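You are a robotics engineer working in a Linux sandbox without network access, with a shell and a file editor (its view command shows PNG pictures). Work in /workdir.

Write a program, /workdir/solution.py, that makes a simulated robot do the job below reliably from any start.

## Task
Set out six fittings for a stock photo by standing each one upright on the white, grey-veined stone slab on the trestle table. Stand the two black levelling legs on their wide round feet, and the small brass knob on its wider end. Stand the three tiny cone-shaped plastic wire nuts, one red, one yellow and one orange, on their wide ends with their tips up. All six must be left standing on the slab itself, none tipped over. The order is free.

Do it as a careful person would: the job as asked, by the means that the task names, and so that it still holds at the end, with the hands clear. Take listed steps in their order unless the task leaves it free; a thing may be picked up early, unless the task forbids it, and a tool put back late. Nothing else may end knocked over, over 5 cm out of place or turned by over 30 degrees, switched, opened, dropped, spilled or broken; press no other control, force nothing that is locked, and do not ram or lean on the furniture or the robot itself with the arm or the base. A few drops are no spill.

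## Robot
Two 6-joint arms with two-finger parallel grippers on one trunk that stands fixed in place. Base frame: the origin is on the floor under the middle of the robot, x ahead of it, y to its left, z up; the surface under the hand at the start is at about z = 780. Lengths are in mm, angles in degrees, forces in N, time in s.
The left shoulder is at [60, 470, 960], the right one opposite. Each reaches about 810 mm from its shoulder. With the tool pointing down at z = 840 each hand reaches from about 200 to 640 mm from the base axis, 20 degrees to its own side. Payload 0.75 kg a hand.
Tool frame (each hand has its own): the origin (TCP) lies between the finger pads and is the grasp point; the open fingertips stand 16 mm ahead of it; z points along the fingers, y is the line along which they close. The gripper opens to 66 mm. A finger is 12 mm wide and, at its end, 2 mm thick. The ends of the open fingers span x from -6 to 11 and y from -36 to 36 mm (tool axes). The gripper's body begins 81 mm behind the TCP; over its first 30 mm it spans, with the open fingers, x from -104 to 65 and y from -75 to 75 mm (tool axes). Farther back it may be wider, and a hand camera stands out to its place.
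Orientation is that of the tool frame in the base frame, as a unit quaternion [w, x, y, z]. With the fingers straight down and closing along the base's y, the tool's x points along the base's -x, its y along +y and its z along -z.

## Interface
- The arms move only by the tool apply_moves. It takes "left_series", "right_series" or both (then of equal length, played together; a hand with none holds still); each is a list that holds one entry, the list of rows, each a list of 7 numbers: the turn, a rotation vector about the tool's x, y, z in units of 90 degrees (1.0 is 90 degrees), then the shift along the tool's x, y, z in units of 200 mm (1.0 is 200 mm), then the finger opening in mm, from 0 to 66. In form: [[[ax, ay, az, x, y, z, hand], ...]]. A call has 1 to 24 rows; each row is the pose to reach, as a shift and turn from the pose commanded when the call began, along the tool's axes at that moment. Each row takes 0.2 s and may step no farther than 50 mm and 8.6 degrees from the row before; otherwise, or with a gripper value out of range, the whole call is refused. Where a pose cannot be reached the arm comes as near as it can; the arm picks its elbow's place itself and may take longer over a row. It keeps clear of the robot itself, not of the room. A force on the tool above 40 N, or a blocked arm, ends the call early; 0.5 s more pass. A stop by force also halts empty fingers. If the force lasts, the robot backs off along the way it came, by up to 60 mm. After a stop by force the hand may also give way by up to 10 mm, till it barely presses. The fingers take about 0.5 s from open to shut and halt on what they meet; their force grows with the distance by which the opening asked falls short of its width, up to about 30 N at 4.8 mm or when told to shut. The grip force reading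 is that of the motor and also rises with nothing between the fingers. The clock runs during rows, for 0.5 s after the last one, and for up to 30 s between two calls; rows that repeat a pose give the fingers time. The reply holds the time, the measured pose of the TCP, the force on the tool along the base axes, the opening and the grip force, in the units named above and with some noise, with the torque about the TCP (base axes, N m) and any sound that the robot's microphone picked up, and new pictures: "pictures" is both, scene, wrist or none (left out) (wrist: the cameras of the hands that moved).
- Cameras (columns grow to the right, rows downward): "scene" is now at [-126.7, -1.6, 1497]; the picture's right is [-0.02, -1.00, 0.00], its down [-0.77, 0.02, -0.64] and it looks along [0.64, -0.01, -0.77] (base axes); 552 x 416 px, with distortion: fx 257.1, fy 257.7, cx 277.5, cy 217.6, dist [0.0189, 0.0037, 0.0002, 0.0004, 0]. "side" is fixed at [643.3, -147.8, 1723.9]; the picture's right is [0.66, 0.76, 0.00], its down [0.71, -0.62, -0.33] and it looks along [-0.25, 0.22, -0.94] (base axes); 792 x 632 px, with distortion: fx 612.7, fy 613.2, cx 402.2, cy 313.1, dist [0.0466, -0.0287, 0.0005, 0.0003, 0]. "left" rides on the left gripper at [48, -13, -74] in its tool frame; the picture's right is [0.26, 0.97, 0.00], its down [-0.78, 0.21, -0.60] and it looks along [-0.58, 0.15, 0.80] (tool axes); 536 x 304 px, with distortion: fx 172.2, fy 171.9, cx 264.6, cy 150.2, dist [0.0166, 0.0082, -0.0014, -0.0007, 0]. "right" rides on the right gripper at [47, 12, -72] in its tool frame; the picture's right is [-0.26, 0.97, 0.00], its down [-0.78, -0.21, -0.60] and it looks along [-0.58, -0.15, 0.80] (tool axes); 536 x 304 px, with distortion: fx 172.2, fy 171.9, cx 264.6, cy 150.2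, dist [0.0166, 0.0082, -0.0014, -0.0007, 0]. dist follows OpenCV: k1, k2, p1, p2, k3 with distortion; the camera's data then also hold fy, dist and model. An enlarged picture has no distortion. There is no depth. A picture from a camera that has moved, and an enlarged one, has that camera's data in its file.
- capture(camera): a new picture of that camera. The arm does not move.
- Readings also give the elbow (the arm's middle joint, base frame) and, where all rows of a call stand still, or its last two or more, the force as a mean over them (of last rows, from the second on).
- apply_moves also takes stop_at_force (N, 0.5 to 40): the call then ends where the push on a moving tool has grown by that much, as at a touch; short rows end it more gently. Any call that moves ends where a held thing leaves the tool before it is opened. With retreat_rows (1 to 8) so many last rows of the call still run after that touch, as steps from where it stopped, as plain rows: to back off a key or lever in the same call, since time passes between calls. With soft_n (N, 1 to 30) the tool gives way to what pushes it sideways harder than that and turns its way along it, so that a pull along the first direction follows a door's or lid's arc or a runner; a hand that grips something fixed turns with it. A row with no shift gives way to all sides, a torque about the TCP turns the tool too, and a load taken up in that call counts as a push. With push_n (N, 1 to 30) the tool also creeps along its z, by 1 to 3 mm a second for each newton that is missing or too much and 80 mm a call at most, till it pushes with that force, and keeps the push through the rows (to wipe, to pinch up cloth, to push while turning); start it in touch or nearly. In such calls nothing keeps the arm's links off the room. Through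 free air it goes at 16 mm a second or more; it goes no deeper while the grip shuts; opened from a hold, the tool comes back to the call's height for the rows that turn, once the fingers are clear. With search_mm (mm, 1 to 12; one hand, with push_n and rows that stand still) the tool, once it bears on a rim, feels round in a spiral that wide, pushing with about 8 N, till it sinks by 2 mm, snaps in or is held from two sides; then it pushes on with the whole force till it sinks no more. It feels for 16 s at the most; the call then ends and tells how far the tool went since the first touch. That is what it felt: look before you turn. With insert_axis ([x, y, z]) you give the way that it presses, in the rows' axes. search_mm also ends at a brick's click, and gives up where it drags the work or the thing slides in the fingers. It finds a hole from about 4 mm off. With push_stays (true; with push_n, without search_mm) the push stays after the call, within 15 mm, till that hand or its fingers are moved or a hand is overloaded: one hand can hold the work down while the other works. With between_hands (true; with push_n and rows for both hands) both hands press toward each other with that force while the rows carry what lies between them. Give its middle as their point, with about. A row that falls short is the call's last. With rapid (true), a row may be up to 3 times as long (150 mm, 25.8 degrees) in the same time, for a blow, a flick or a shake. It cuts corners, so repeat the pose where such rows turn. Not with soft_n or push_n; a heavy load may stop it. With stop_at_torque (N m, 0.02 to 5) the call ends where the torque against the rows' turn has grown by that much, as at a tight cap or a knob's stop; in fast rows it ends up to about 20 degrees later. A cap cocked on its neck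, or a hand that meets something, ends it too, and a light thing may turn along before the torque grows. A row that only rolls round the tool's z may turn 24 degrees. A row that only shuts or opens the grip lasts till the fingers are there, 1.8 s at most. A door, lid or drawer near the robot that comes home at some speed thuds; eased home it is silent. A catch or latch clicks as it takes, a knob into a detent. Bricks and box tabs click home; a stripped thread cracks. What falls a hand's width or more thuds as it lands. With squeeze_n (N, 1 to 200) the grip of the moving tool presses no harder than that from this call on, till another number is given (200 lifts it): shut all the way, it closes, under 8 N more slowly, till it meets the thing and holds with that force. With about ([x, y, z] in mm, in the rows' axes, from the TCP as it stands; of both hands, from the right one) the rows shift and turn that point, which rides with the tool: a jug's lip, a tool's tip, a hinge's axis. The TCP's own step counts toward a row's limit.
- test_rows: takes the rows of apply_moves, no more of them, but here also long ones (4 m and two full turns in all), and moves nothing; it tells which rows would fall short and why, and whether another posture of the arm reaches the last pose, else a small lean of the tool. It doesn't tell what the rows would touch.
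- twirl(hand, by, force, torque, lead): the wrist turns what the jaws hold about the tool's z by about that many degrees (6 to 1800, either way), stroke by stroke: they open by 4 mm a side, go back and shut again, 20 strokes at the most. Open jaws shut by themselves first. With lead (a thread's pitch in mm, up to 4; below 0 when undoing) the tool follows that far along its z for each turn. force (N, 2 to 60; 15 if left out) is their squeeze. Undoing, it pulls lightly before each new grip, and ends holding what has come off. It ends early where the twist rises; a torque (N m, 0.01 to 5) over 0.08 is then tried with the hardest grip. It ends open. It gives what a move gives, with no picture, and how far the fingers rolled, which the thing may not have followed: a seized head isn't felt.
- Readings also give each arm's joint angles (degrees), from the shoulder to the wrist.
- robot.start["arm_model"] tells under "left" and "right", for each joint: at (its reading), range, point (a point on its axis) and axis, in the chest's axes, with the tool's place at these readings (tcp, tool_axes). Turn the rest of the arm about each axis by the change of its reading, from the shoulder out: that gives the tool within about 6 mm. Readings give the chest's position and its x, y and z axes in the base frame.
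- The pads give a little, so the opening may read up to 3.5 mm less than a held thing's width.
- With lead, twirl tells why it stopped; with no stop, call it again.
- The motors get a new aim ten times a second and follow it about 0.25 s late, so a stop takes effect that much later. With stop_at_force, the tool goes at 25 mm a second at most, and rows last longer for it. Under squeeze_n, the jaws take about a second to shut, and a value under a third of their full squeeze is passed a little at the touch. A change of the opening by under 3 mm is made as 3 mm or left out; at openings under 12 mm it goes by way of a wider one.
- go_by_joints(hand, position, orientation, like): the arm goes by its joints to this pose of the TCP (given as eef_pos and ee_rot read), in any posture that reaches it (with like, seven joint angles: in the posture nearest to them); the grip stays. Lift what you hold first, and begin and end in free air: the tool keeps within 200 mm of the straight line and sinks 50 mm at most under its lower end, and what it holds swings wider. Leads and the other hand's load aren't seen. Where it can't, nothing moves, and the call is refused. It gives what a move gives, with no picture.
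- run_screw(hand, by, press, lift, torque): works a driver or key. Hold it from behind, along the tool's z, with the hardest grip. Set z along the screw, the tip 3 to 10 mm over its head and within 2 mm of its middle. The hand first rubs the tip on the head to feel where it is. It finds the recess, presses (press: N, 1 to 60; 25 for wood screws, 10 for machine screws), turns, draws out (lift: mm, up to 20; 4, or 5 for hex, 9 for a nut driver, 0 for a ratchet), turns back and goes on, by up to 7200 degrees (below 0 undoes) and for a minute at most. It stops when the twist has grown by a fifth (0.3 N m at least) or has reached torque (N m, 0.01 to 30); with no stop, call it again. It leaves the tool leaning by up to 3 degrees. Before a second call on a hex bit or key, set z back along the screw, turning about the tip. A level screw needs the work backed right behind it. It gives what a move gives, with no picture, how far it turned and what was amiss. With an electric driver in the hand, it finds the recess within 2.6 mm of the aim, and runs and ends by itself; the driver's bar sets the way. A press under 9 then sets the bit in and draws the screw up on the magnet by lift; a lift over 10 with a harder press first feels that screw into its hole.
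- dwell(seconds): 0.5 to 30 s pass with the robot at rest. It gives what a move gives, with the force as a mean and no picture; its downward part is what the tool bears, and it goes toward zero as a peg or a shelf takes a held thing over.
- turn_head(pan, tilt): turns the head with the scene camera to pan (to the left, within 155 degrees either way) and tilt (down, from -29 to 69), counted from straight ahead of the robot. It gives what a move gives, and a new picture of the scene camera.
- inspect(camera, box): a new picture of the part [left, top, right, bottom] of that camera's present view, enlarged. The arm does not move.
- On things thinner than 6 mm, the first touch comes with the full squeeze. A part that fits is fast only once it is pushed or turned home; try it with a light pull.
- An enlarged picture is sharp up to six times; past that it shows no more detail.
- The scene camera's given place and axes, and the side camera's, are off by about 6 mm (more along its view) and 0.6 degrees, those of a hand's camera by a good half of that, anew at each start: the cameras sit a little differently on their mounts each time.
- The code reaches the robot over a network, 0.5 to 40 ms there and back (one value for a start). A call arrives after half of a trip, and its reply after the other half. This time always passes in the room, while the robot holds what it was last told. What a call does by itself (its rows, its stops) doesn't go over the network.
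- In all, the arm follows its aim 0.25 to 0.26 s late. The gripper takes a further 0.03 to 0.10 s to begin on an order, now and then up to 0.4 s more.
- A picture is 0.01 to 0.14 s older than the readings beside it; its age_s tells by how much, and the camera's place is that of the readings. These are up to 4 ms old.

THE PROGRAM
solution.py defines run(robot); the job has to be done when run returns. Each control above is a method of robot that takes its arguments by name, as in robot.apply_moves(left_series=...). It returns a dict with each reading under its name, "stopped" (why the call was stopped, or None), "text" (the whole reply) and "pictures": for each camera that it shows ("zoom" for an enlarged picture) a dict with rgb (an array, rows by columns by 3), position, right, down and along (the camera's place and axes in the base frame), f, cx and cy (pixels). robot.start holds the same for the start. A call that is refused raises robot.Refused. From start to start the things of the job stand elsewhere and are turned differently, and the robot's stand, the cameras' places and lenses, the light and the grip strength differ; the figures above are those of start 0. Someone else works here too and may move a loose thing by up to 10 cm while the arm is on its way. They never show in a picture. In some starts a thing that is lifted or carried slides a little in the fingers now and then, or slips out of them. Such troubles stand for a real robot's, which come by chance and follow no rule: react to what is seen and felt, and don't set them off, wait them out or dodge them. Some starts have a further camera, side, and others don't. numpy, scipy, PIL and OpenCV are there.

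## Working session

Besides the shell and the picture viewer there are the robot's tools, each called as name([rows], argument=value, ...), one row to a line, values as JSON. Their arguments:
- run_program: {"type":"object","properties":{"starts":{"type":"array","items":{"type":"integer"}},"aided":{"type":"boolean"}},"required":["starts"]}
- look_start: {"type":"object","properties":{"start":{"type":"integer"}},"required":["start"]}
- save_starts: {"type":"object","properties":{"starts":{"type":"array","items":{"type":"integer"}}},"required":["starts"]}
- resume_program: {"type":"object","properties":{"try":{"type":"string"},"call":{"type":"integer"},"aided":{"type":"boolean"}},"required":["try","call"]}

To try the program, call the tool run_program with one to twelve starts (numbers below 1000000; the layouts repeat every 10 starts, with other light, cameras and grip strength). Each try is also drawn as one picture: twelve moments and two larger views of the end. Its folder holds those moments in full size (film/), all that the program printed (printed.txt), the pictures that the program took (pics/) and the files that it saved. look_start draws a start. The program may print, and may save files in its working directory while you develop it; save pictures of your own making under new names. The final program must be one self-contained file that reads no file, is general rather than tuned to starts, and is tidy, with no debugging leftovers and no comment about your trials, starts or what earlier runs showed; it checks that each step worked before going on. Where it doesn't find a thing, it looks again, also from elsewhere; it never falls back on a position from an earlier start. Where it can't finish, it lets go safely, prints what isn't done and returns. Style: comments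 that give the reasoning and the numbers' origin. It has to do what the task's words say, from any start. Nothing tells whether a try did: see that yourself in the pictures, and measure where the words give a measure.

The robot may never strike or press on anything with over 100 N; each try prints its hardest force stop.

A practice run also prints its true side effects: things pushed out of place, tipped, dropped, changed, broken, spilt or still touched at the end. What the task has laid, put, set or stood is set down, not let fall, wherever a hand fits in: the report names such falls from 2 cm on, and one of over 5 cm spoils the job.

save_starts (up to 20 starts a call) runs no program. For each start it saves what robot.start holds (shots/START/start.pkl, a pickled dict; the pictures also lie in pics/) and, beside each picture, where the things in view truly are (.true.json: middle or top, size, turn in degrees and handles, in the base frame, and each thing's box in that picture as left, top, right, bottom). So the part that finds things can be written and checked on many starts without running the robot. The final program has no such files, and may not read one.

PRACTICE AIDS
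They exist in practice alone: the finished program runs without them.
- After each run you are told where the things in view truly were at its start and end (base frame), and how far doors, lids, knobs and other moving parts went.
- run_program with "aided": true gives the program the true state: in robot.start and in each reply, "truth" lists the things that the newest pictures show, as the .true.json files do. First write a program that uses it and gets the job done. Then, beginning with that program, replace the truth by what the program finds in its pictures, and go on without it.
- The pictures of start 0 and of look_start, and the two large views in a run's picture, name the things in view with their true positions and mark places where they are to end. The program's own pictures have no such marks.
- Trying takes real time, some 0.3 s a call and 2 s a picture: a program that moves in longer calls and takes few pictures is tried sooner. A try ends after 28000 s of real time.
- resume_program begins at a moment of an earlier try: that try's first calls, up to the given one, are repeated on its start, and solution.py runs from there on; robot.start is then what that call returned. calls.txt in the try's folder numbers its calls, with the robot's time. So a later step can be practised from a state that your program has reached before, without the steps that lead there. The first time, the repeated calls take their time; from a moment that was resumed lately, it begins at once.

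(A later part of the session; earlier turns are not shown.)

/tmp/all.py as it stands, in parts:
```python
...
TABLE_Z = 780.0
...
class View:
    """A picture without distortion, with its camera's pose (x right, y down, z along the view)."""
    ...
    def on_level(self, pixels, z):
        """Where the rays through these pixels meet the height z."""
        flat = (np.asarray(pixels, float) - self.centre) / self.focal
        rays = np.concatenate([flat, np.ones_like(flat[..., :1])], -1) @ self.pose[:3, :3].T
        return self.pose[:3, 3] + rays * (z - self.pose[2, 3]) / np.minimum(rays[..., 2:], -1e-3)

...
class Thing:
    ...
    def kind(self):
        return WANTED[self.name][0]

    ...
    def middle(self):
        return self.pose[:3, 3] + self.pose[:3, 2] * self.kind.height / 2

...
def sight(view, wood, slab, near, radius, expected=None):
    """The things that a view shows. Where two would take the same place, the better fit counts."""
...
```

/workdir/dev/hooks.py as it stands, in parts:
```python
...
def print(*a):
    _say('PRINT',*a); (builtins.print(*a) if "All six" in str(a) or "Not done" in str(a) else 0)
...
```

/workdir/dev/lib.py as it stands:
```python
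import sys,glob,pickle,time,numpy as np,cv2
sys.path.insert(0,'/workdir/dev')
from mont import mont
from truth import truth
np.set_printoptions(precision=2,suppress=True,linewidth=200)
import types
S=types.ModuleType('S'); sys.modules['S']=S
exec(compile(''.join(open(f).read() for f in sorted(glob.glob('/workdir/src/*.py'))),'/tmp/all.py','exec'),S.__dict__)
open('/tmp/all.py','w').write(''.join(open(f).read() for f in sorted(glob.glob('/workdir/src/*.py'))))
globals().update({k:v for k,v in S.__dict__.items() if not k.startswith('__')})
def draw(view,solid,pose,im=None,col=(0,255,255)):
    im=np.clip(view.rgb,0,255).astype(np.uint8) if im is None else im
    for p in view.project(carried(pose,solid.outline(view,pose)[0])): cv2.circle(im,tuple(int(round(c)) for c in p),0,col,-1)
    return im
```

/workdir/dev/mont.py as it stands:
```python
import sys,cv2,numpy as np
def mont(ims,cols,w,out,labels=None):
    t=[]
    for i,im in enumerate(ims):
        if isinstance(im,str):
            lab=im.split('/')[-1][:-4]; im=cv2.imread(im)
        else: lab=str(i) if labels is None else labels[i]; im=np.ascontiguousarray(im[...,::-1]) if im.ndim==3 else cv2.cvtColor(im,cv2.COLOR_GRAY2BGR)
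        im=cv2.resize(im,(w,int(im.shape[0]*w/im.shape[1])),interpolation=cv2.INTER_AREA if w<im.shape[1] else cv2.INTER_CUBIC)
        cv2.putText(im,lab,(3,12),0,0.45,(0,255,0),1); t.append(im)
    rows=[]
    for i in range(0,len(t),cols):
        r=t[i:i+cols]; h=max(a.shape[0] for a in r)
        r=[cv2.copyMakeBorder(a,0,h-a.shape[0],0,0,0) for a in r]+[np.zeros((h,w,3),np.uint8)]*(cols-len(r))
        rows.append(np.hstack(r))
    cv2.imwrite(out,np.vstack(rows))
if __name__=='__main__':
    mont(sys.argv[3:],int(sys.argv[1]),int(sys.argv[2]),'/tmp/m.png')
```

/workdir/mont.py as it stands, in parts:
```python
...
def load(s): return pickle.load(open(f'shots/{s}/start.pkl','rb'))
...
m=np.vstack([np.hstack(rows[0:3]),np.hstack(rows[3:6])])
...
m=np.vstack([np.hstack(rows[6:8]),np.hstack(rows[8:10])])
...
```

```bash
cd /workdir && cat dev/t_survey.py; echo ------; cat dev/t_lying.py; echo -----; cat dev/brief.sh; cat dev/stats.py; cat dev/truth.py; cat runs/019_start110/log.txt | grep -v "follow\|hold\|fingers\|touch" | cut -c1-230 | head -70
```

```text
from lib import *
import itertools
S.NUT.__dict__['least_score']=0.4; S.KNOB.__dict__['least_score']=0.4; S.LEG.__dict__['least_score']=0.5
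def views():
    for s in range(10):
        yield f'006/{s}',View(*pickle.load(open(f'/workdir/runs/006_start{s}/data.pkl','rb'))['head'])
    L=pickle.load(open('/workdir/runs/008_start0/log.pkl','rb'))
    for e in L:
        if e['k']=='mosaic' and e['n'] in(186,225): yield f"008/{e['n']}",View(*e['view'])
for tag,v in views():
    t0=time.time(); wood=wood_colour(v,WORK_AREA); C=Colours(v,wood); g=search_slab(v,C); p,sh=fit_slab(v,C,g,[15,15,15,.6,.6,3])
    slab=pose_of(np.r_[p[:2,3],SLAB_Z],turn(2,heading_of(p[:3,0]))); v.pose=slab@np.linalg.inv(p)@v.pose
    th=sight(v,wood,WANTED,slab,WORK_AREA.mean(0),750)
    print(tag,'%.1fs'%(time.time()-t0),(g-p)[:2,3].round(),'%.2f'%sh,' '.join('%s%s(%d,%d)%.2f'%(t.name[:3],'' if t.upright else '-LY',*t.middle[:2],t.score) for t in th))
------
from lib import *
class R: start=pickle.load(open('/workdir/shots/0/start.pkl','rb'))
arms=[Arm(R,h) for h in ('left','right')]
def scenes():
    import os
    if os.path.exists('/tmp/scenes.pkl'): return pickle.load(open('/tmp/scenes.pkl','rb'))
    out=[]
    for s in range(10):
        L=pickle.load(open(f'/workdir/runs/009_start{s}/log.pkl','rb')); sup=[]; row=[]
        for e in L:
            if e['k']=='mosaic' and 'slab' in e:
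                T=[Thing(n,p) for _,n,p,_ in e['fits']]; sup+=[t.middle for t in T]+list(carried(e['slab'],SLAB.points))
                row.append(Scene(e['slab'],T,e['clutter'],e['bare'],cv2.convexHull(np.array(sup,np.float32)[:,:2].copy()),e['view'][1][:3,3]))
        out.append(row[2:])
    pickle.dump(out,open('/tmp/scenes.pkl','wb')); return out
def case(seed):
    rng=np.random.default_rng(seed); row=SC[seed%10]
    while True:
        sc=row[rng.integers(len(row))]; todo=sc.todo()
        if not todo: continue
        legs=[t for t in todo if t.kind is LEG]
        if legs and rng.random()<0.85: continue
        t=(legs or todo)[rng.integers(len(legs or todo))]
        goal=rng.choice(sc.slab_spots(t.kind)); f=0 if rng.random()<0.4 else rng.random()
        p=t.middle*(1-f)+goal*f+np.r_[rng.normal(0,12,2),0]
        if abs(inside_by(sc.slab,p))<t.kind.height/2+3: continue
        if any(np.linalg.norm((o.middle-p)[:2])<o.kind.radius+t.kind.height/2+8 for o in sc.things if o is not t): continue
        ly=Thing(t.name,shifted(rng.choice(resting_poses(t.kind,True)),np.r_[p[:2],SLAB_Z if inside_by(sc.slab,p)>0 else TABLE_Z]))
        return replace(sc,things=sc.without(t).things+[ly]),ly,rng
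SC=scenes()
def solve(seed):
    sc,ly,rng=case(seed); t0=time.time(); n=0
    while True:
        for margin in (12,8,4):
            m=best_move(sc,arms,ly,sc.slab_spots(ly.kind),margin)
            if m: return seed,'direct',margin,n,ly,m,time.time()-t0
            m=staging_move(sc,arms,arms,ly,rng,margin)
            if m: return seed,'staged',margin,n,ly,m,time.time()-t0
            others=[m for m in (best_move(sc,arms,t,sc.slab_spots(t.kind),margin) for t in sc.todo() if t is not ly) if m]
            if others: sc=sc.after(others[0]); n+=1; break
        else: return seed,'NONE',0,n,ly,None,time.time()-t0
if __name__=='__main__':
    from multiprocessing import Pool
    import collections
    with Pool(2) as P: res=P.map(solve,range(int(sys.argv[1])))
    print(collections.Counter((r[1],r[2],r[3]>0) for r in res), 'max time %.1f'%max(r[-1] for r in res))
    for seed,how,mg,n,ly,m,dt in res:
        if how=='NONE' or len(sys.argv)>2: print(seed,how,mg,n,ly.name,ly.middle.round(),round(float(heading_of(ly.pose[:3,2]))),'edge %d'%inside_by(SC[seed%10][0].slab,ly.middle), m and (m.arm.side,m.arm.joints_at(m.grasp).round(),m.arm.joints_at(m.place).round(),round(m.cost,1)))
-----
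# sh dev/brief.sh RUN : one line per run with its setbacks
for d in runs/$1*; do echo "== ${d#runs/} $(tail -1 $d/log.txt | cut -c1-120)"; grep -E "PRINT|SOUND|LOOKED" $d/log.txt | head -n -1 | cut -c1-140 | head -${2:-8}; done
import re,glob,sys,numpy as np
for kind in ('leg','knob','nut'):
    att=[];miss=[];W=[];low=[];wing=[];slide=[]
    for f in sorted(sum((glob.glob(f'/workdir/runs/{a}*/log.txt') for a in sys.argv[1:]),[])):
        for blk in open(f).read().split('MOVE ')[1:]:
            if kind not in blk.split(' lean')[0]: continue
            pre=blk.split('fingers 0 ->')
            if len(pre)<2 or 'PRINT' in pre[0]: continue
            fo=re.findall(r'miss (\[.*?\]) z ([\d.]+) wing (-?\d+)',pre[0]); att.append((len(fo)-1)//2); miss.append(eval(fo[-1][0])); wing.append(90-abs(int(fo[-1][2]))); W.append(float(pre[1].split()[0]))
            h=re.findall(r'hold w ([\d.]+) ([-\d.]+) grip (\[.*?\]) tilt ([\d.]+) low ([\d.]+)',blk)
            if len(h)>=3: low.append(float(h[-1][4])); slide.append([np.linalg.norm(eval(h[-1][2])),float(h[-1][3]),min(float(x[1]) for x in h)])
    p=lambda x:np.percentile(x,[0,10,50,90,100],axis=0).round(1).T.tolist()
    print(kind,len(att),'attempts',np.bincount(att),'miss',p(np.linalg.norm(miss,axis=1)),'w',p(W),'\n   low',p(low),'slide,tilt,score',p(slide),'wing',p(wing) if kind=='nut' else '')
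import json,glob,numpy as np
def truth(s):
    seen={}
    for f in glob.glob(f'/workdir/shots/{s%10}/pics/*.true.json')+glob.glob(f'/workdir/shots/{s%10+10}/pics/*.true.json'):
        for t in json.load(open(f))['things']: seen[(t['name'],tuple(t['centre']))]=t
    K={'levelling leg':'leg','brass cabinet knob':'knob','red wire nut':'red','yellow wire nut':'yellow','orange wire nut':'orange','quartz sample slab':'slab'}
    return [(K[n],np.array(c),t['yaw']) for (n,c),t in sorted(seen.items()) if n in K]
def slab_corners(s,z=800):
    _,c,yaw=[t for t in truth(s) if t[0]=='slab'][0]; a=np.radians(yaw); u=np.array([np.cos(a),np.sin(a),0]); v=np.array([-u[1],u[0],0])
    return np.array([[c[0],c[1],z]+i*180*u+j*100*v for i,j in((1,1),(1,-1),(-1,-1),(-1,1))])
[13|5s] SURVEY slab [609.0, 74.0] ora(422,-65)0.95 lev(428,258)0.94 lev(634,372)0.93 yel(430,12)0.93 red(458,125)0.91 bra(521,-199)0.87
[16|15s] ALIGN left [0.2, 0.1, 0.1, 0.5, 0.5, -0.1, 0.9, -2.3, -0.3] mount [2.7, -0.6, 3.1] 1.0
[25|17s] SURVEY slab [609.0, 74.0] lev(428,258)0.94 lev(634,372)0.94 ora(422,-65)0.93 yel(430,12)0.92 red(458,125)0.92 bra(521,-199)0.87
[28|27s] ALIGN right [0.1, 0.1, 0.2, -1.7, 1.8, -1.6, -0.5, -1.3, -0.1] mount [2.2, 0.1, -4.7] 0.97
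[37|29s] SURVEY slab [609.0, 74.0] ora(422,-65)0.95 lev(428,258)0.94 lev(634,372)0.93 yel(430,12)0.93 red(458,125)0.92 bra(521,-199)0.87
[40|44s]   again lev raw [1.3, 2.5, 0.2] [0.3, 1.0, 0.4] 0.97 tilt 0.2 head 117 TRUE [432.0, 266.0, 825.0] yaw 84.0 tilt 0 z [780.0, 870.0]
[40|44s] MOVE levelling leg left lean 24/24 from [429.0, 259.0] to [581.0, 102.0, 800.0] q [29.0, 12.0, 121.0, 1.0, 22.0, -2.0] [35.0, 47.0, 56.0, 0.0, 53.0, -1.0] way 2
[51|63s] DROP levelling leg  [516.0, 203.0, 826.0] tilt 27.1
[52|65s] PRINT dropped
[62|69s] SURVEY slab [609.0, 74.0] ora(422,-65)0.96 lev(634,372)0.94 yel(430,12)0.93 red(458,125)0.92 bra(521,-199)0.88
[65|82s]   again yel raw [1.7, -7.2, -3.5] [0.9, -1.1, -1.3] 0.97 tilt 1.3 head 89 TRUE [435.0, 20.0, 792.0] yaw -162.0 tilt 0 z [780.0, 804.0]
[68|84s]   again yel raw [1.4, 0.1, -1.5] [0.9, 0.7, -0.9] 0.98 tilt 0.9 head 95 TRUE [435.0, 20.0, 792.0] yaw -162.0 tilt 0 z [780.0, 804.0]
[68|84s] MOVE yellow wire nut right lean 31/31 from [431.0, 12.0] to [578.0, -59.0, 800.0] q [59.0, 49.0, 68.0, -30.0, 44.0, 68.0] [38.0, 53.0, 57.0, 3.0, 38.0, 0.0] way 2
[79|106s] DROP yellow wire nut  [521.0, -32.0, 825.0] tilt 32.7
[80|107s] PRINT dropped
[90|112s] SURVEY slab [609.0, 74.0] lev(634,372)0.94 ora(422,-65)0.93 red(458,125)0.92 bra(521,-199)0.87 yel-LYING102(444,-72)0.86
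[93|131s]   again lev raw [-1.0, -0.0, 0.5] [-0.7, -0.1, 0.4] 0.95 tilt 0.2 head -131 TRUE [638.0, 380.0, 825.0] yaw -98.0 tilt 0 z [780.0, 870.0]
[93|131s] MOVE levelling leg left lean 16/16 from [634.0, 372.0] to [589.0, 180.0, 800.0] q [9.0, 41.0, 68.0, 0.0, 54.0, -1.0] [28.0, 44.0, 59.0, -0.0, 60.0, -1.0] way 2
[104|152s] DROP levelling leg  [609.0, 175.0, 829.0] tilt 31.1
[105|154s] PRINT dropped
[115|158s] SURVEY slab [609.0, 74.0] ora(422,-65)0.93 red(458,125)0.92 lev*(611,182)0.92 bra(521,-199)0.87 yel-LYING102(444,-72)0.86
[118|176s]   again bra raw [-1.6, -0.5, -0.2] [-1.0, -0.3, -0.1] 0.93 tilt 0.4 head 106 TRUE [525.0, -192.0, 794.0] yaw -102.0 tilt 0 z [780.0, 808.0]
[118|176s] MOVE brass knob right lean 31/31 from [520.0, -200.0] to [567.0, -55.0, 800.0] q [35.0, 32.0, 98.0, -29.0, 23.0, 52.0] [39.0, 50.0, 59.0, 3.0, 38.0, 0.0] way 2
[128|192s] DROP brass knob edge [544.0, -121.0, 817.0] tilt 0.2
[129|193s] PRINT dropped
[139|198s] SURVEY slab [609.0, 74.0] lev*(611,182)0.93 ora(422,-65)0.92 red(458,125)0.91 bra-LYING90(547,-159)0.86 yel-LYING102(444,-72)0.85
[142|217s]   again red raw [0.3, 1.2, 0.6] [0.2, 1.0, 0.6] 0.96 tilt 0.2 head 12 TRUE [463.0, 133.0, 792.0] yaw 146.0 tilt 0 z [780.0, 804.0]
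[142|217s] MOVE red wire nut left lean 24/24 from [459.0, 126.0] to [560.0, 91.0, 800.0] q [42.0, 33.0, 98.0, -11.0, 26.0, 20.0] [37.0, 48.0, 64.0, -0.0, 43.0, -1.0] way 2
[153|236s] DROP red wire nut  [492.0, 111.0, 824.0] tilt 30.2
[154|238s] PRINT dropped
[164|243s] SURVEY slab [609.0, 74.0] ora(422,-65)0.93 lev*(611,182)0.93 red-LYING98(428,85)0.95 bra-LYING90(547,-159)0.86 yel-LYING102(444,-72)0.85
[168|254s] ALIGN left [0.2, 0.1, 0.1, 0.5, 0.5, -0.2, 1.1, -2.5, -0.3] mount [2.7, -0.6, 3.1] 1.0
[177|256s] SURVEY slab [609.0, 74.0] ora(422,-65)0.93 lev*(611,182)0.93 red-LYING98(428,85)0.95 bra-LYING90(547,-159)0.86 yel-LYING102(444,-72)0.85
[180|274s]   again bra raw [-5.8, -0.1, 4.8] [-5.4, 0.1, 4.6] 0.85 tilt 89.7 head 156 TRUE [554.0, -153.0, 794.0] yaw 102.0 tilt 180 z [780.0, 808.0]
[183|278s]   again bra raw [10.6, 2.9, -4.9] [10.0, 2.4, -5.2] 0.80 tilt 113.0 head 24 TRUE [554.0, -153.0, 794.0] yaw 102.0 tilt 180 z [780.0, 808.0]
[183|278s] MOVE brass knob right lean 42/48 from [542.0, -159.0] to [599.0, -51.0, 800.0] q [47.0, 46.0, 78.0, -50.0, 52.0, -77.0] [43.0, 52.0, 64.0, -43.0, 25.0, 61.0] way 2
[211|304s] SURVEY slab [610.0, 74.0] ora(422,-65)0.93 lev*(611,182)0.93 red-LYING98(428,85)0.95 bra-LYING90(563,-146)0.87 yel-LYING102(444,-72)0.86
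[215|315s] ALIGN right [0.1, 0.1, 0.2, -1.5, 1.9, -1.7, -0.4, -1.0, -0.1] mount [2.2, 0.1, -4.7] 0.97
[224|317s] SURVEY slab [610.0, 74.0] ora(422,-65)0.93 lev*(612,182)0.93 red-LYING98(428,85)0.95 bra-LYING90(563,-146)0.87 yel-LYING102(444,-72)0.85
[227|334s]   again red raw [5.7, 2.9, 2.0] [2.2, 2.2, -0.0] 0.98 tilt 99.0 head -93 
[227|334s] MOVE red wire nut right lean 45/42 from [431.0, 88.0] to [574.0, -29.0, 800.0] q [48.0, 57.0, 59.0, 50.0, 34.0, -70.0] [45.0, 53.0, 62.0, -33.0, 28.0, -129.0] way 2
[264|380s]   again red raw [-5.5, -0.7, -1.4] [-5.5, -0.7, -1.4] 0.96 tilt 0.4 head 49 
[273|383s] SURVEY slab [610.0, 74.0] ora(422,-65)0.93 lev*(612,182)0.93 red*(570,-28)0.88 bra-LYING90(563,-146)0.86 yel-LYING102(444,-72)0.85
[276|401s]   again bra raw [0.7, 8.9, 1.2] [0.4, 6.9, 1.1] 0.68 tilt 113.1 head 88 
[279|406s]   again bra raw [-1.7, -10.1, 3.3] [-1.5, -10.0, 2.9] 0.90 tilt 90.1 head -96 
[279|406s] MOVE brass knob right lean 38/38 from [564.0, -140.0] to [430.0, 90.0, 780.0] q [22.0, 53.0, 62.0, 46.0, 54.0, -87.0] [55.0, 56.0, 58.0, 11.0, 27.0, -12.0] way 2
[300|427s] SURVEY slab [610.0, 74.0] lev*(612,182)0.93 ora(422,-65)0.93 red*(570,-28)0.89 yel-LYING102(444,-72)0.85 bra-LYING90(559,-138)0.81
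[303|449s]   again bra raw [3.8, 5.6, 0.5] [3.1, 4.5, 0.6] 0.78 tilt 113.1 head 72 TRUE [567.0, -134.0, 794.0] yaw 123.0 tilt 180 z [780.0, 808.0]
[306|455s]   again bra raw [-2.7, -4.7, 0.7] [-2.8, -4.7, 0.5] 0.89 tilt 90.1 head -102 TRUE [567.0, -134.0, 794.0] yaw 123.0 tilt 180 z [780.0, 808.0]
[306|455s] MOVE brass knob right lean 45/45 from [563.0, -134.0] to [430.0, 120.0, 780.0] q [22.0, 50.0, 72.0, 59.0, 44.0, -94.0] [50.0, 66.0, 41.0, 43.0, 42.0, -61.0] way 2
[323|474s] SURVEY slab [610.0, 74.0] ora(422,-65)0.93 lev*(612,182)0.93 red*(570,-28)0.89 yel-LYING102(444,-72)0.85 bra-LYING113(565,-132)0.83
[326|504s]   again bra raw [-0.5, 10.5, -0.8] [-0.4, 9.4, -0.7] 0.69 tilt 113.0 head 77 TRUE [568.0, -124.0, 794.0] yaw 101.0 tilt 180 z [780.0, 808.0]
[326|504s] PRINT the brass knob is not as the head camera showed it
[335|508s] SURVEY slab [610.0, 74.0] lev*(611,182)0.93 ora(422,-65)0.92 red*(570,-28)0.89 yel-LYING102(444,-72)0.85 bra-LYING113(565,-132)0.83
[339|520s] ALIGN right [0.1, -0.0, 0.1, -0.7, 1.0, -2.1, -0.9, -2.3, 0.2] mount [2.2, 0.1, -4.7] 0.97
[348|522s] SURVEY slab [610.0, 74.0] lev*(612,182)0.93 ora(422,-65)0.93 red*(570,-28)0.89 yel-LYING102(444,-72)0.86 bra-LYING113(565,-132)0.83
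[351|540s]   again bra raw [4.4, 26.8, 0.1] [2.1, 18.0, -11.2] 0.58 tilt 113.0 head 61 TRUE [568.0, -124.0, 794.0] yaw 101.0 tilt 180 z [780.0, 808.0]
[351|540s] PRINT the brass knob is not as the head camera showed it
[360|544s] SURVEY slab [610.0, 74.0] lev*(612,182)0.93 ora(422,-65)0.92 red*(570,-28)0.88 yel-LYING102(444,-72)0.86 bra-LYING113(565,-132)0.82
[363|575s]   again bra raw [1.5, 8.0, -1.5] [1.7, 5.5, -2.4] 0.66 tilt 113.0 head 77 TRUE [568.0, -124.0, 794.0] yaw 101.0 tilt 180 z [780.0, 808.0]
[366|581s]   again bra raw [-0.4, -14.8, 1.8] [-1.2, -12.5, 4.0] 0.88 tilt 90.0 head -97 TRUE [568.0, -124.0, 794.0] yaw 101.0 tilt 180 z [780.0, 808.0]
[366|581s] MOVE brass knob right lean 45/45 from [567.0, -127.0] to [430.0, 60.0, 780.0] q [22.0, 56.0, 61.0, 55.0, 53.0, -92.0] [49.0, 51.0, 70.0, 51.0, 23.0, -63.0] way 2
[391|606s] SURVEY slab [610.0, 74.0] ora(422,-65)0.93 lev*(611,182)0.93 red*(570,-28)0.88 bra-LYING90(559,-126)0.89 yel-LYING102(444,-72)0.85
[394|626s]   again bra raw [2.9, 5.2, 0.1] [2.4, 4.2, 0.0] 0.77 tilt 113.1 head 112 TRUE [567.0, -120.0, 794.0] yaw 114.0 tilt 180 z [780.0, 808.0]
[394|626s] PRINT the brass knob is not as the head camera showed it
[403|629s] SURVEY slab [610.0, 74.0] lev*(612,182)0.93 ora(422,-65)0.92 red*(570,-28)0.89 bra-LYING89(559,-125)0.90 yel-LYING102(444,-72)0.85
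[407|641s] ALIGN right [0.1, -0.0, 0.0, -0.9, 1.0, -1.8, -1.2, -2.3, 0.3] mount [2.2, 0.1, -4.7] 0.97
[416|643s] SURVEY slab [610.0, 74.0] lev*(612,182)0.93 ora(422,-65)0.93 red*(570,-28)0.89 bra-LYING89(559,-125)0.90 yel-LYING102(444,-72)0.86
[419|677s]   again bra raw [11.7, 1.5, 12.9] [2.1, -0.5, 2.1] 0.84 tilt 109.0 head -89 TRUE [567.0, -120.0, 794.0] yaw 114.0 tilt 180 z [780.0, 808.0]
[422|682s]   again bra raw [-5.0, 10.2, -5.5] [-3.5, 7.4, -6.3] 0.74 tilt 124.4 head 97 TRUE [567.0, -120.0, 794.0] yaw 114.0 tilt 180 z [780.0, 808.0]
```

```bash
cd /workdir && cat runs/019_start112/log.txt | grep -v "follow\|hold\|fingers\|touch" | cut -c1-200 | sed -n 5,100p; cat dev/t_plan.py
```

```text
[37|25s] SURVEY slab [645.0, 51.0] lev(365,250)0.96 lev(428,348)0.95 red(518,187)0.94 yel(557,-199)0.93 bra(460,-231)0.90 ora(338,-58)0.87
[40|37s]   again yel raw [-2.6, 1.1, -1.9] [-1.0, 0.3, 0.4] 0.98 tilt 0.2 head 14 TRUE [555.0, -193.0, 792.0] yaw 138.0 tilt 0 z [780.0, 804.0]
[43|41s]   again yel raw [0.9, 0.3, -0.3] [0.8, 0.1, -0.1] 0.99 tilt 0.3 head 21 TRUE [555.0, -193.0, 792.0] yaw 138.0 tilt 0 z [780.0, 804.0]
[43|41s] MOVE yellow wire nut right lean 31/31 from [557.0, -199.0] to [597.0, -76.0, 800.0] q [40.0, 50.0, 67.0, -34.0, 62.0, 95.0] [37.0, 53.0, 57.0, 1.0, 38.0, -2.0] way 2
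[54|62s] DROP yellow wire nut  [558.0, -195.0, 824.0] tilt 30.0
[55|63s] PRINT dropped
[65|68s] SURVEY slab [645.0, 51.0] lev(365,250)0.96 lev(428,348)0.95 red(518,187)0.94 bra(460,-231)0.91 ora(338,-58)0.86 yel-LYING99(539,-237)0.76
[68|80s]   again lev raw [-3.7, 2.2, -1.0] [-1.1, 0.8, -0.4] 0.96 tilt 0.6 head 109 TRUE [422.0, 356.0, 825.0] yaw -153.0 tilt 0 z [780.0, 870.0]
[68|80s] MOVE levelling leg left lean 24/24 from [427.0, 349.0] to [620.0, 144.0, 800.0] q [22.0, 6.0, 130.0, -22.0, 23.0, 47.0] [29.0, 46.0, 56.0, 3.0, 53.0, 1.0] way 2
[80|86s] SURVEY slab [645.0, 51.0] lev(365,250)0.96 lev(481,362)0.95 red(518,187)0.94 ora(338,-58)0.91 bra(460,-231)0.90 yel-LYING99(539,-237)0.77
[83|98s]   again lev raw [0.4, 1.1, -0.4] [0.1, 0.5, -0.1] 0.97 tilt 0.7 head 99 TRUE [475.0, 371.0, 825.0] yaw -153.0 tilt 0 z [780.0, 870.0]
[83|98s] MOVE levelling leg left lean 24/24 from [481.0, 363.0] to [603.0, 129.0, 800.0] q [12.0, 12.0, 121.0, 4.0, 22.0, -1.0] [31.0, 45.0, 60.0, 3.0, 51.0, 1.0] way 2
[93|113s] DROP levelling leg edge [535.0, 256.0, 813.0] tilt 0.7
[94|114s] PRINT dropped
[104|118s] SURVEY slab [645.0, 51.0] lev(365,250)0.96 red(518,187)0.93 ora(338,-58)0.92 bra(460,-231)0.91 yel-LYING99(539,-237)0.76
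[107|142s]   again lev raw [2.2, 0.4, 0.1] [1.0, 0.4, -0.4] 0.97 tilt 0.3 head -83 TRUE [359.0, 257.0, 825.0] yaw 26.0 tilt 0 z [780.0, 870.0]
[107|142s] MOVE levelling leg left lean 31/31 from [366.0, 251.0] to [603.0, 67.0, 800.0] q [51.0, 19.0, 113.0, -31.0, 61.0, 127.0] [36.0, 48.0, 56.0, 3.0, 44.0, 1.0] way 2
[122|169s] DROP levelling leg  [604.0, 110.0, 830.0] tilt 37.5
[123|170s] PRINT dropped
[133|174s] SURVEY slab [645.0, 51.0] red(518,187)0.95 lev*(608,85)0.94 ora(338,-58)0.91 bra(460,-231)0.91 yel-LYING99(539,-237)0.76
[137|183s] ALIGN left [0.4, 0.2, 0.1, -2.3, 0.4, -1.8, 5.6, -7.2, -0.5] mount [1.5, 0.4, -4.1] 0.99
[146|185s] SURVEY slab [645.0, 51.0] lev*(608,85)0.95 red(518,187)0.94 ora(338,-58)0.92 bra(460,-231)0.91 yel-LYING99(539,-237)0.76
[149|206s]   again yel raw [3.3, -0.2, -0.0] [2.1, -0.1, -0.3] 0.97 tilt 98.9 head -83 TRUE [539.0, -232.0, 785.0] yaw 7.0 tilt 99 z [776.0, 793.0]
[149|206s] MOVE yellow wire nut right lean 45/42 from [542.0, -238.0] to [597.0, -31.0, 800.0] q [11.0, 48.0, 79.0, 53.0, 62.0, -118.0] [45.0, 55.0, 58.0, -32.0, 31.0, -135.0] way 2
[182|248s]   again yel raw [-0.9, -0.7, 0.7] [-0.9, -0.7, 0.7] 0.93 tilt 0.5 head 88 TRUE [589.0, -26.0, 812.0] yaw 110.0 tilt 0 z [800.0, 824.0]
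[191|250s] SURVEY slab [645.0, 51.0] red(518,187)0.94 lev*(608,85)0.94 bra(460,-231)0.91 ora(338,-58)0.88 yel*(592,-32)0.80
[194|268s]   again ora raw [1.1, 2.2, 0.1] [0.4, 0.5, -0.2] 0.98 tilt 0.4 head 28 TRUE [335.0, -53.0, 792.0] yaw -56.0 tilt 0 z [780.0, 804.0]
[194|268s] MOVE orange wire nut left lean 16/16 from [339.0, -58.0] to [614.0, 179.0, 800.0] q [63.0, 47.0, 67.0, -1.0, 49.0, 15.0] [27.0, 52.0, 53.0, 3.0, 58.0, 1.0] way 2
[205|287s] DROP orange wire nut  [346.0, -57.0, 824.0] tilt 29.2
[206|289s] SOUND heard: thud, thud, thud
[206|289s] PRINT dropped
[216|294s] SURVEY slab [645.0, 51.0] lev*(608,85)0.95 red(518,187)0.94 bra(460,-231)0.91 yel*(592,-32)0.80
[219|310s]   again bra raw [-0.9, 0.8, 1.0] [-0.8, 0.7, 1.1] 0.93 tilt 0.3 head 65 TRUE [457.0, -225.0, 794.0] yaw -100.0 tilt 0 z [780.0, 808.0]
[219|310s] MOVE brass knob right lean 31/31 from [459.0, -231.0] to [587.0, -86.0, 800.0] q [44.0, 38.0, 88.0, -32.0, 65.0, 117.0] [36.0, 48.0, 63.0, 1.0, 37.0, -3.0] way 2
[234|333s] DROP brass knob  [469.0, -223.0, 825.0] tilt 33.1
[235|335s] PRINT dropped
[245|339s] SURVEY slab [645.0, 51.0] red(518,187)0.94 lev*(608,85)0.94 bra(469,-248)0.91 yel*(592,-32)0.80
[248|354s]   again bra raw [-0.9, 0.3, 0.2] [-0.8, 0.3, 0.2] 0.97 tilt 0.2 head 90 TRUE [466.0, -242.0, 794.0] yaw -36.0 tilt 0 z [780.0, 808.0]
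[248|354s] MOVE brass knob right lean 24/24 from [468.0, -248.0] to [587.0, -86.0, 800.0] q [33.0, 23.0, 112.0, -23.0, 23.0, 42.0] [36.0, 53.0, 52.0, 1.0, 50.0, -2.0] way 2
[275|387s]   again bra raw [0.4, -0.1, -1.1] [0.4, -0.1, -1.1] 0.96 tilt 0.2 head 119 TRUE [583.0, -80.0, 814.0] yaw -9.0 tilt 0 z [800.0, 828.0]
[284|390s] SURVEY slab [645.0, 51.0] lev*(608,85)0.94 red(518,187)0.94 bra*(587,-86)0.86 yel*(592,-32)0.80
[287|419s]   again red raw [-1.4, 0.7, 0.9] [-0.6, 0.2, 0.6] 0.98 tilt 0.2 head 69 TRUE [513.0, 195.0, 792.0] yaw 48.0 tilt 0 z [780.0, 804.0]
[287|419s] MOVE red wire nut left lean 31/31 from [518.0, 188.0] to [645.0, 164.0, 800.0] q [42.0, 44.0, 79.0, -34.0, 57.0, 102.0] [26.0, 50.0, 62.0, 4.0, 36.0, -0.0] way 2
[298|440s] DROP red wire nut  [630.0, 165.0, 824.0] tilt 29.6
[299|441s] PRINT dropped
[309|446s] SURVEY slab [645.0, 51.0] lev*(608,85)0.95 red*(631,160)0.88 bra*(587,-86)0.86 yel*(592,-32)0.80
[312|456s]   again lev raw [-1.3, -0.4, 0.1] [-0.8, -0.1, 0.1] 0.97 tilt 0.4 head 58 TRUE [602.0, 93.0, 845.0] yaw -171.0 tilt 0 z [800.0, 890.0]
[314|458s]   again lev raw [1.7, -0.8, 0.7] [1.6, -0.7, 0.4] 0.97 tilt 0.3 head 111 TRUE [602.0, 93.0, 845.0] yaw -171.0 tilt 0 z [800.0, 890.0]
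[316|460s]   again red raw [1.0, 0.6, -1.0] [0.9, 0.4, -0.9] 0.97 tilt 0.6 head 18 TRUE [627.0, 169.0, 812.0] yaw 15.0 tilt 0 z [800.0, 824.0]
[318|462s]   again red raw [1.0, 0.2, 1.1] [0.9, 0.2, 0.8] 0.97 tilt 0.2 head 44 TRUE [627.0, 169.0, 812.0] yaw 15.0 tilt 0 z [800.0, 824.0]
[403|582s] LOOKED ROUND ['yel', 'bra', 'lev', 'red', 'ora']
[406|586s] PRINT the orange wire nut is not where it was
[415|587s] SURVEY slab [645.0, 51.0] lev*(608,85)0.94 red*(631,160)0.88 bra*(587,-86)0.85 yel*(592,-32)0.80
[500|715s] LOOKED ROUND ['yel', 'bra', 'lev', 'red', 'ora']
[503|720s] PRINT the orange wire nut is not where it was
[512|721s] SURVEY slab [645.0, 51.0] lev*(608,85)0.94 red*(631,160)0.88 bra*(587,-86)0.86 yel*(592,-32)0.80
[565|794s] LOOKED ROUND ['yel', 'bra', 'lev', 'red', 'lev', 'ora']
[568|798s] PRINT the orange wire nut is not where it was
[577|800s] SURVEY slab [645.0, 51.0] lev*(608,85)0.95 red*(631,160)0.88 bra*(587,-86)0.85 yel*(592,-32)0.80
[581|810s] ALIGN right [-0.6, 0.1, 0.1, -0.2, 0.5, 2.0, 3.2, 0.0, -0.5] mount [3.4, 3.2, 7.0] 0.8
[590|812s] SURVEY slab [645.0, 51.0] lev*(608,85)0.95 red*(631,160)0.88 bra*(587,-86)0.86 yel*(592,-32)0.80
[592|821s] PRINT the levelling leg is not where it was
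[676|938s] LOOKED ROUND ['yel', 'bra', 'lev', 'red', 'ora']
[679|942s] PRINT the orange wire nut is not where it was
[688|944s] SURVEY slab [645.0, 51.0] lev*(608,85)0.94 red*(631,160)0.88 bra*(587,-86)0.86 yel*(592,-32)0.80
[773|1072s] LOOKED ROUND ['yel', 'bra', 'lev', 'red', 'ora']
[776|1077s] PRINT the orange wire nut is not where it was
[785|1078s] SURVEY slab [645.0, 51.0] lev*(608,85)0.94 red*(631,160)0.88 bra*(587,-86)0.86 yel*(592,-32)0.80
[870|1204s] LOOKED ROUND ['yel', 'bra', 'lev', 'red', 'ora']
[873|1209s] PRINT the orange wire nut is not where it was
[882|1211s] SURVEY slab [645.0, 51.0] lev*(608,85)0.94 red*(631,160)0.88 bra*(587,-86)0.85 yel*(592,-32)0.80
[886|1222s] ALIGN right [-0.4, 0.2, 0.2, -0.5, 0.4, 2.1, 2.4, 0.1, -0.5] mount [3.4, 3.2, 7.0] 0.8
[895|1223s] SURVEY slab [645.0, 51.0] lev*(608,85)0.94 red*(631,160)0.89 bra*(587,-86)0.85 yel*(592,-32)0.80
[979|1347s] LOOKED ROUND ['yel', 'bra', 'lev', 'red', 'ora']
[982|1352s] PRINT the orange wire nut is not where it was
[991|1357s] SURVEY slab [645.0, 51.0] lev*(608,85)0.94 red*(631,160)0.88 bra*(587,-86)0.86 yel*(592,-32)0.80
[1076|1482s] LOOKED ROUND ['yel', 'bra', 'lev', 'red']
[1084|1482s] SURVEY slab [645.0, 51.0] lev*(608,85)0.94 red*(631,160)0.88 bra*(587,-86)0.86 yel*(592,-32)0.80
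[1136|1555s] LOOKED ROUND ['yel', 'bra', 'lev', 'red', 'lev', 'ora']
[1139|1560s] PRINT the orange wire nut is not where it was
[1148|1563s] SURVEY slab [645.0, 51.0] lev*(608,85)0.94 red*(631,160)0.88 bra*(587,-86)0.86 yel*(592,-32)0.80
[1150|1571s]   again lev raw [-33.0, 17.1, 32.6] [-33.0, 17.1, 32.6] 0.62 tilt 19.4 head 124 TRUE [520.0, 275.0, 832.0] yaw -164.0 tilt 22 z [776.0, 889.0]
[1235|1692s] LOOKED ROUND ['yel', 'bra', 'lev', 'red', 'lev']
[1235|1692s] PRINT Not done: a orange wire nut was not found; a levelling leg does not stand on the slab
from lib import *
from truth import slab_corners
class R: start=pickle.load(open('shots/0/start.pkl','rb'))
arms=[Arm(R,h) for h in ('left','right')]
N={'leg':'levelling leg','knob':'brass knob','red':'red wire nut','orange':'orange wire nut','yellow':'yellow wire nut'}
def scene_of(s):
    T=truth(s); _,c,yaw=[t for t in T if t[0]=='slab'][0]
    return Scene(pose_of(np.r_[c[:2],800],turn(2,yaw%180)),[Thing(N[k],pose_of(np.r_[c[:2],780],turn(2,y))) for k,c,y in T if k!='slab'],np.zeros((0,4)),np.zeros((0,3)),cv2.convexHull(np.array([c[:2] for _,c,_ in T]+list(slab_corners(s)[:,:2]),np.float32)),np.array([-127,0,1497.]))
def show(sc,P):
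    print('   ',' '.join('%s:%s l%d e%d c%.1f%s'%(m.thing.name.split()[0][:3],m.arm.side[0],round(np.degrees(np.arccos(-m.place[2,2]))),min(m.arm.joints_at(m.place)[2],m.arm.joints_at(m.grasp)[2]),m.cost,'*'*(len(m.way)-2)) for m in P))
def pic(sc,P):
    im=np.full((330,520,3),255,np.uint8); f=lambda p:(int(280-p[1]/2),int(420-p[0]/2))
    cv2.polylines(im,[np.array([f(p) for p in carried(sc.slab,np.array([(180,100,0),(180,-100,0),(-180,-100,0),(-180,100,0.)]))])],True,(0,0,0))
    for t in sc.things: cv2.circle(im,f(t.middle),int(t.kind.radius/2),(150,150,150),-1)
    for i,m in enumerate(P):
        col=(255,0,0) if m.arm.side=='left' else (0,0,255)
        cv2.circle(im,f(m.spot),int(m.thing.kind.radius/2),col,-1); cv2.polylines(im,[np.array([f(w[:3,3]) for w in m.way])],False,col); cv2.putText(im,str(i),f(m.thing.middle),0,0.4,(0,120,0))
    return im
if __name__=='__main__':
    ims=[]
    for s in range(10):
        sc=scene_of(s); t0=time.time(); P=plan(sc,arms,[],np.random.default_rng(s),12); print(s,len(P),'%.1fs'%(time.time()-t0),end=''); show(sc,P); ims.append(pic(sc,P))
    mont(ims,3,430,'/tmp/m.png')
```

```bash
cd /workdir/dev && cat > t_false.py <<'E'
from lib import *
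L=[e for e in pickle.load(open('/workdir/runs/019_start112/log.pkl','rb')) if e['k'] in('look','mosaic') and 'view' in e]
slab=[e for e in L if e['k']=='mosaic'][-1]['slab']; ims=[]
for e in L:
    if e['k']=='look' and 318<e['n']<=406:
        v=View(*e['view']); c=v.on_level(v.size/2,TABLE_Z)
        T=sight(v,e['wood'],slab,c,160)
        print(e['n'],c[:2].round(),[(t.name[:3],t.middle.round().tolist(),round(t.tilt),round(t.score,2)) for t in T])
        if any('ora' in t.name for t in T) or e['n']==406:
            im=np.clip(v.rgb,0,255).astype(np.uint8).copy()
            for t in T: draw(v,t.kind.solid,t.pose,im)
            ims.append(im)
mont(ims,2,536,'/tmp/m.png')
E
python3 t_false.py | grep -v "\[\]"
```

```text
324 [502. -75.] [('bra', [589.0, -86.0, 812.0], 0, 0.86), ('yel', [587.0, -37.0, 814.0], 0, 0.76)]
329 [653.  75.] [('lev', [608.0, 85.0, 844.0], 0, 0.97), ('red', [632.0, 162.0, 811.0], 0, 0.94), ('yel', [595.0, -35.0, 811.0], 0, 0.89)]
332 [653. -74.] [('bra', [588.0, -86.0, 812.0], 0, 0.95), ('yel', [594.0, -32.0, 809.0], 0, 0.9)]
335 [652. 226.] [('red', [633.0, 159.0, 811.0], 0, 0.94)]
338 [ 503. -224.] [('ora', [495.0, -278.0, 787.0], 102, 0.66)]
```

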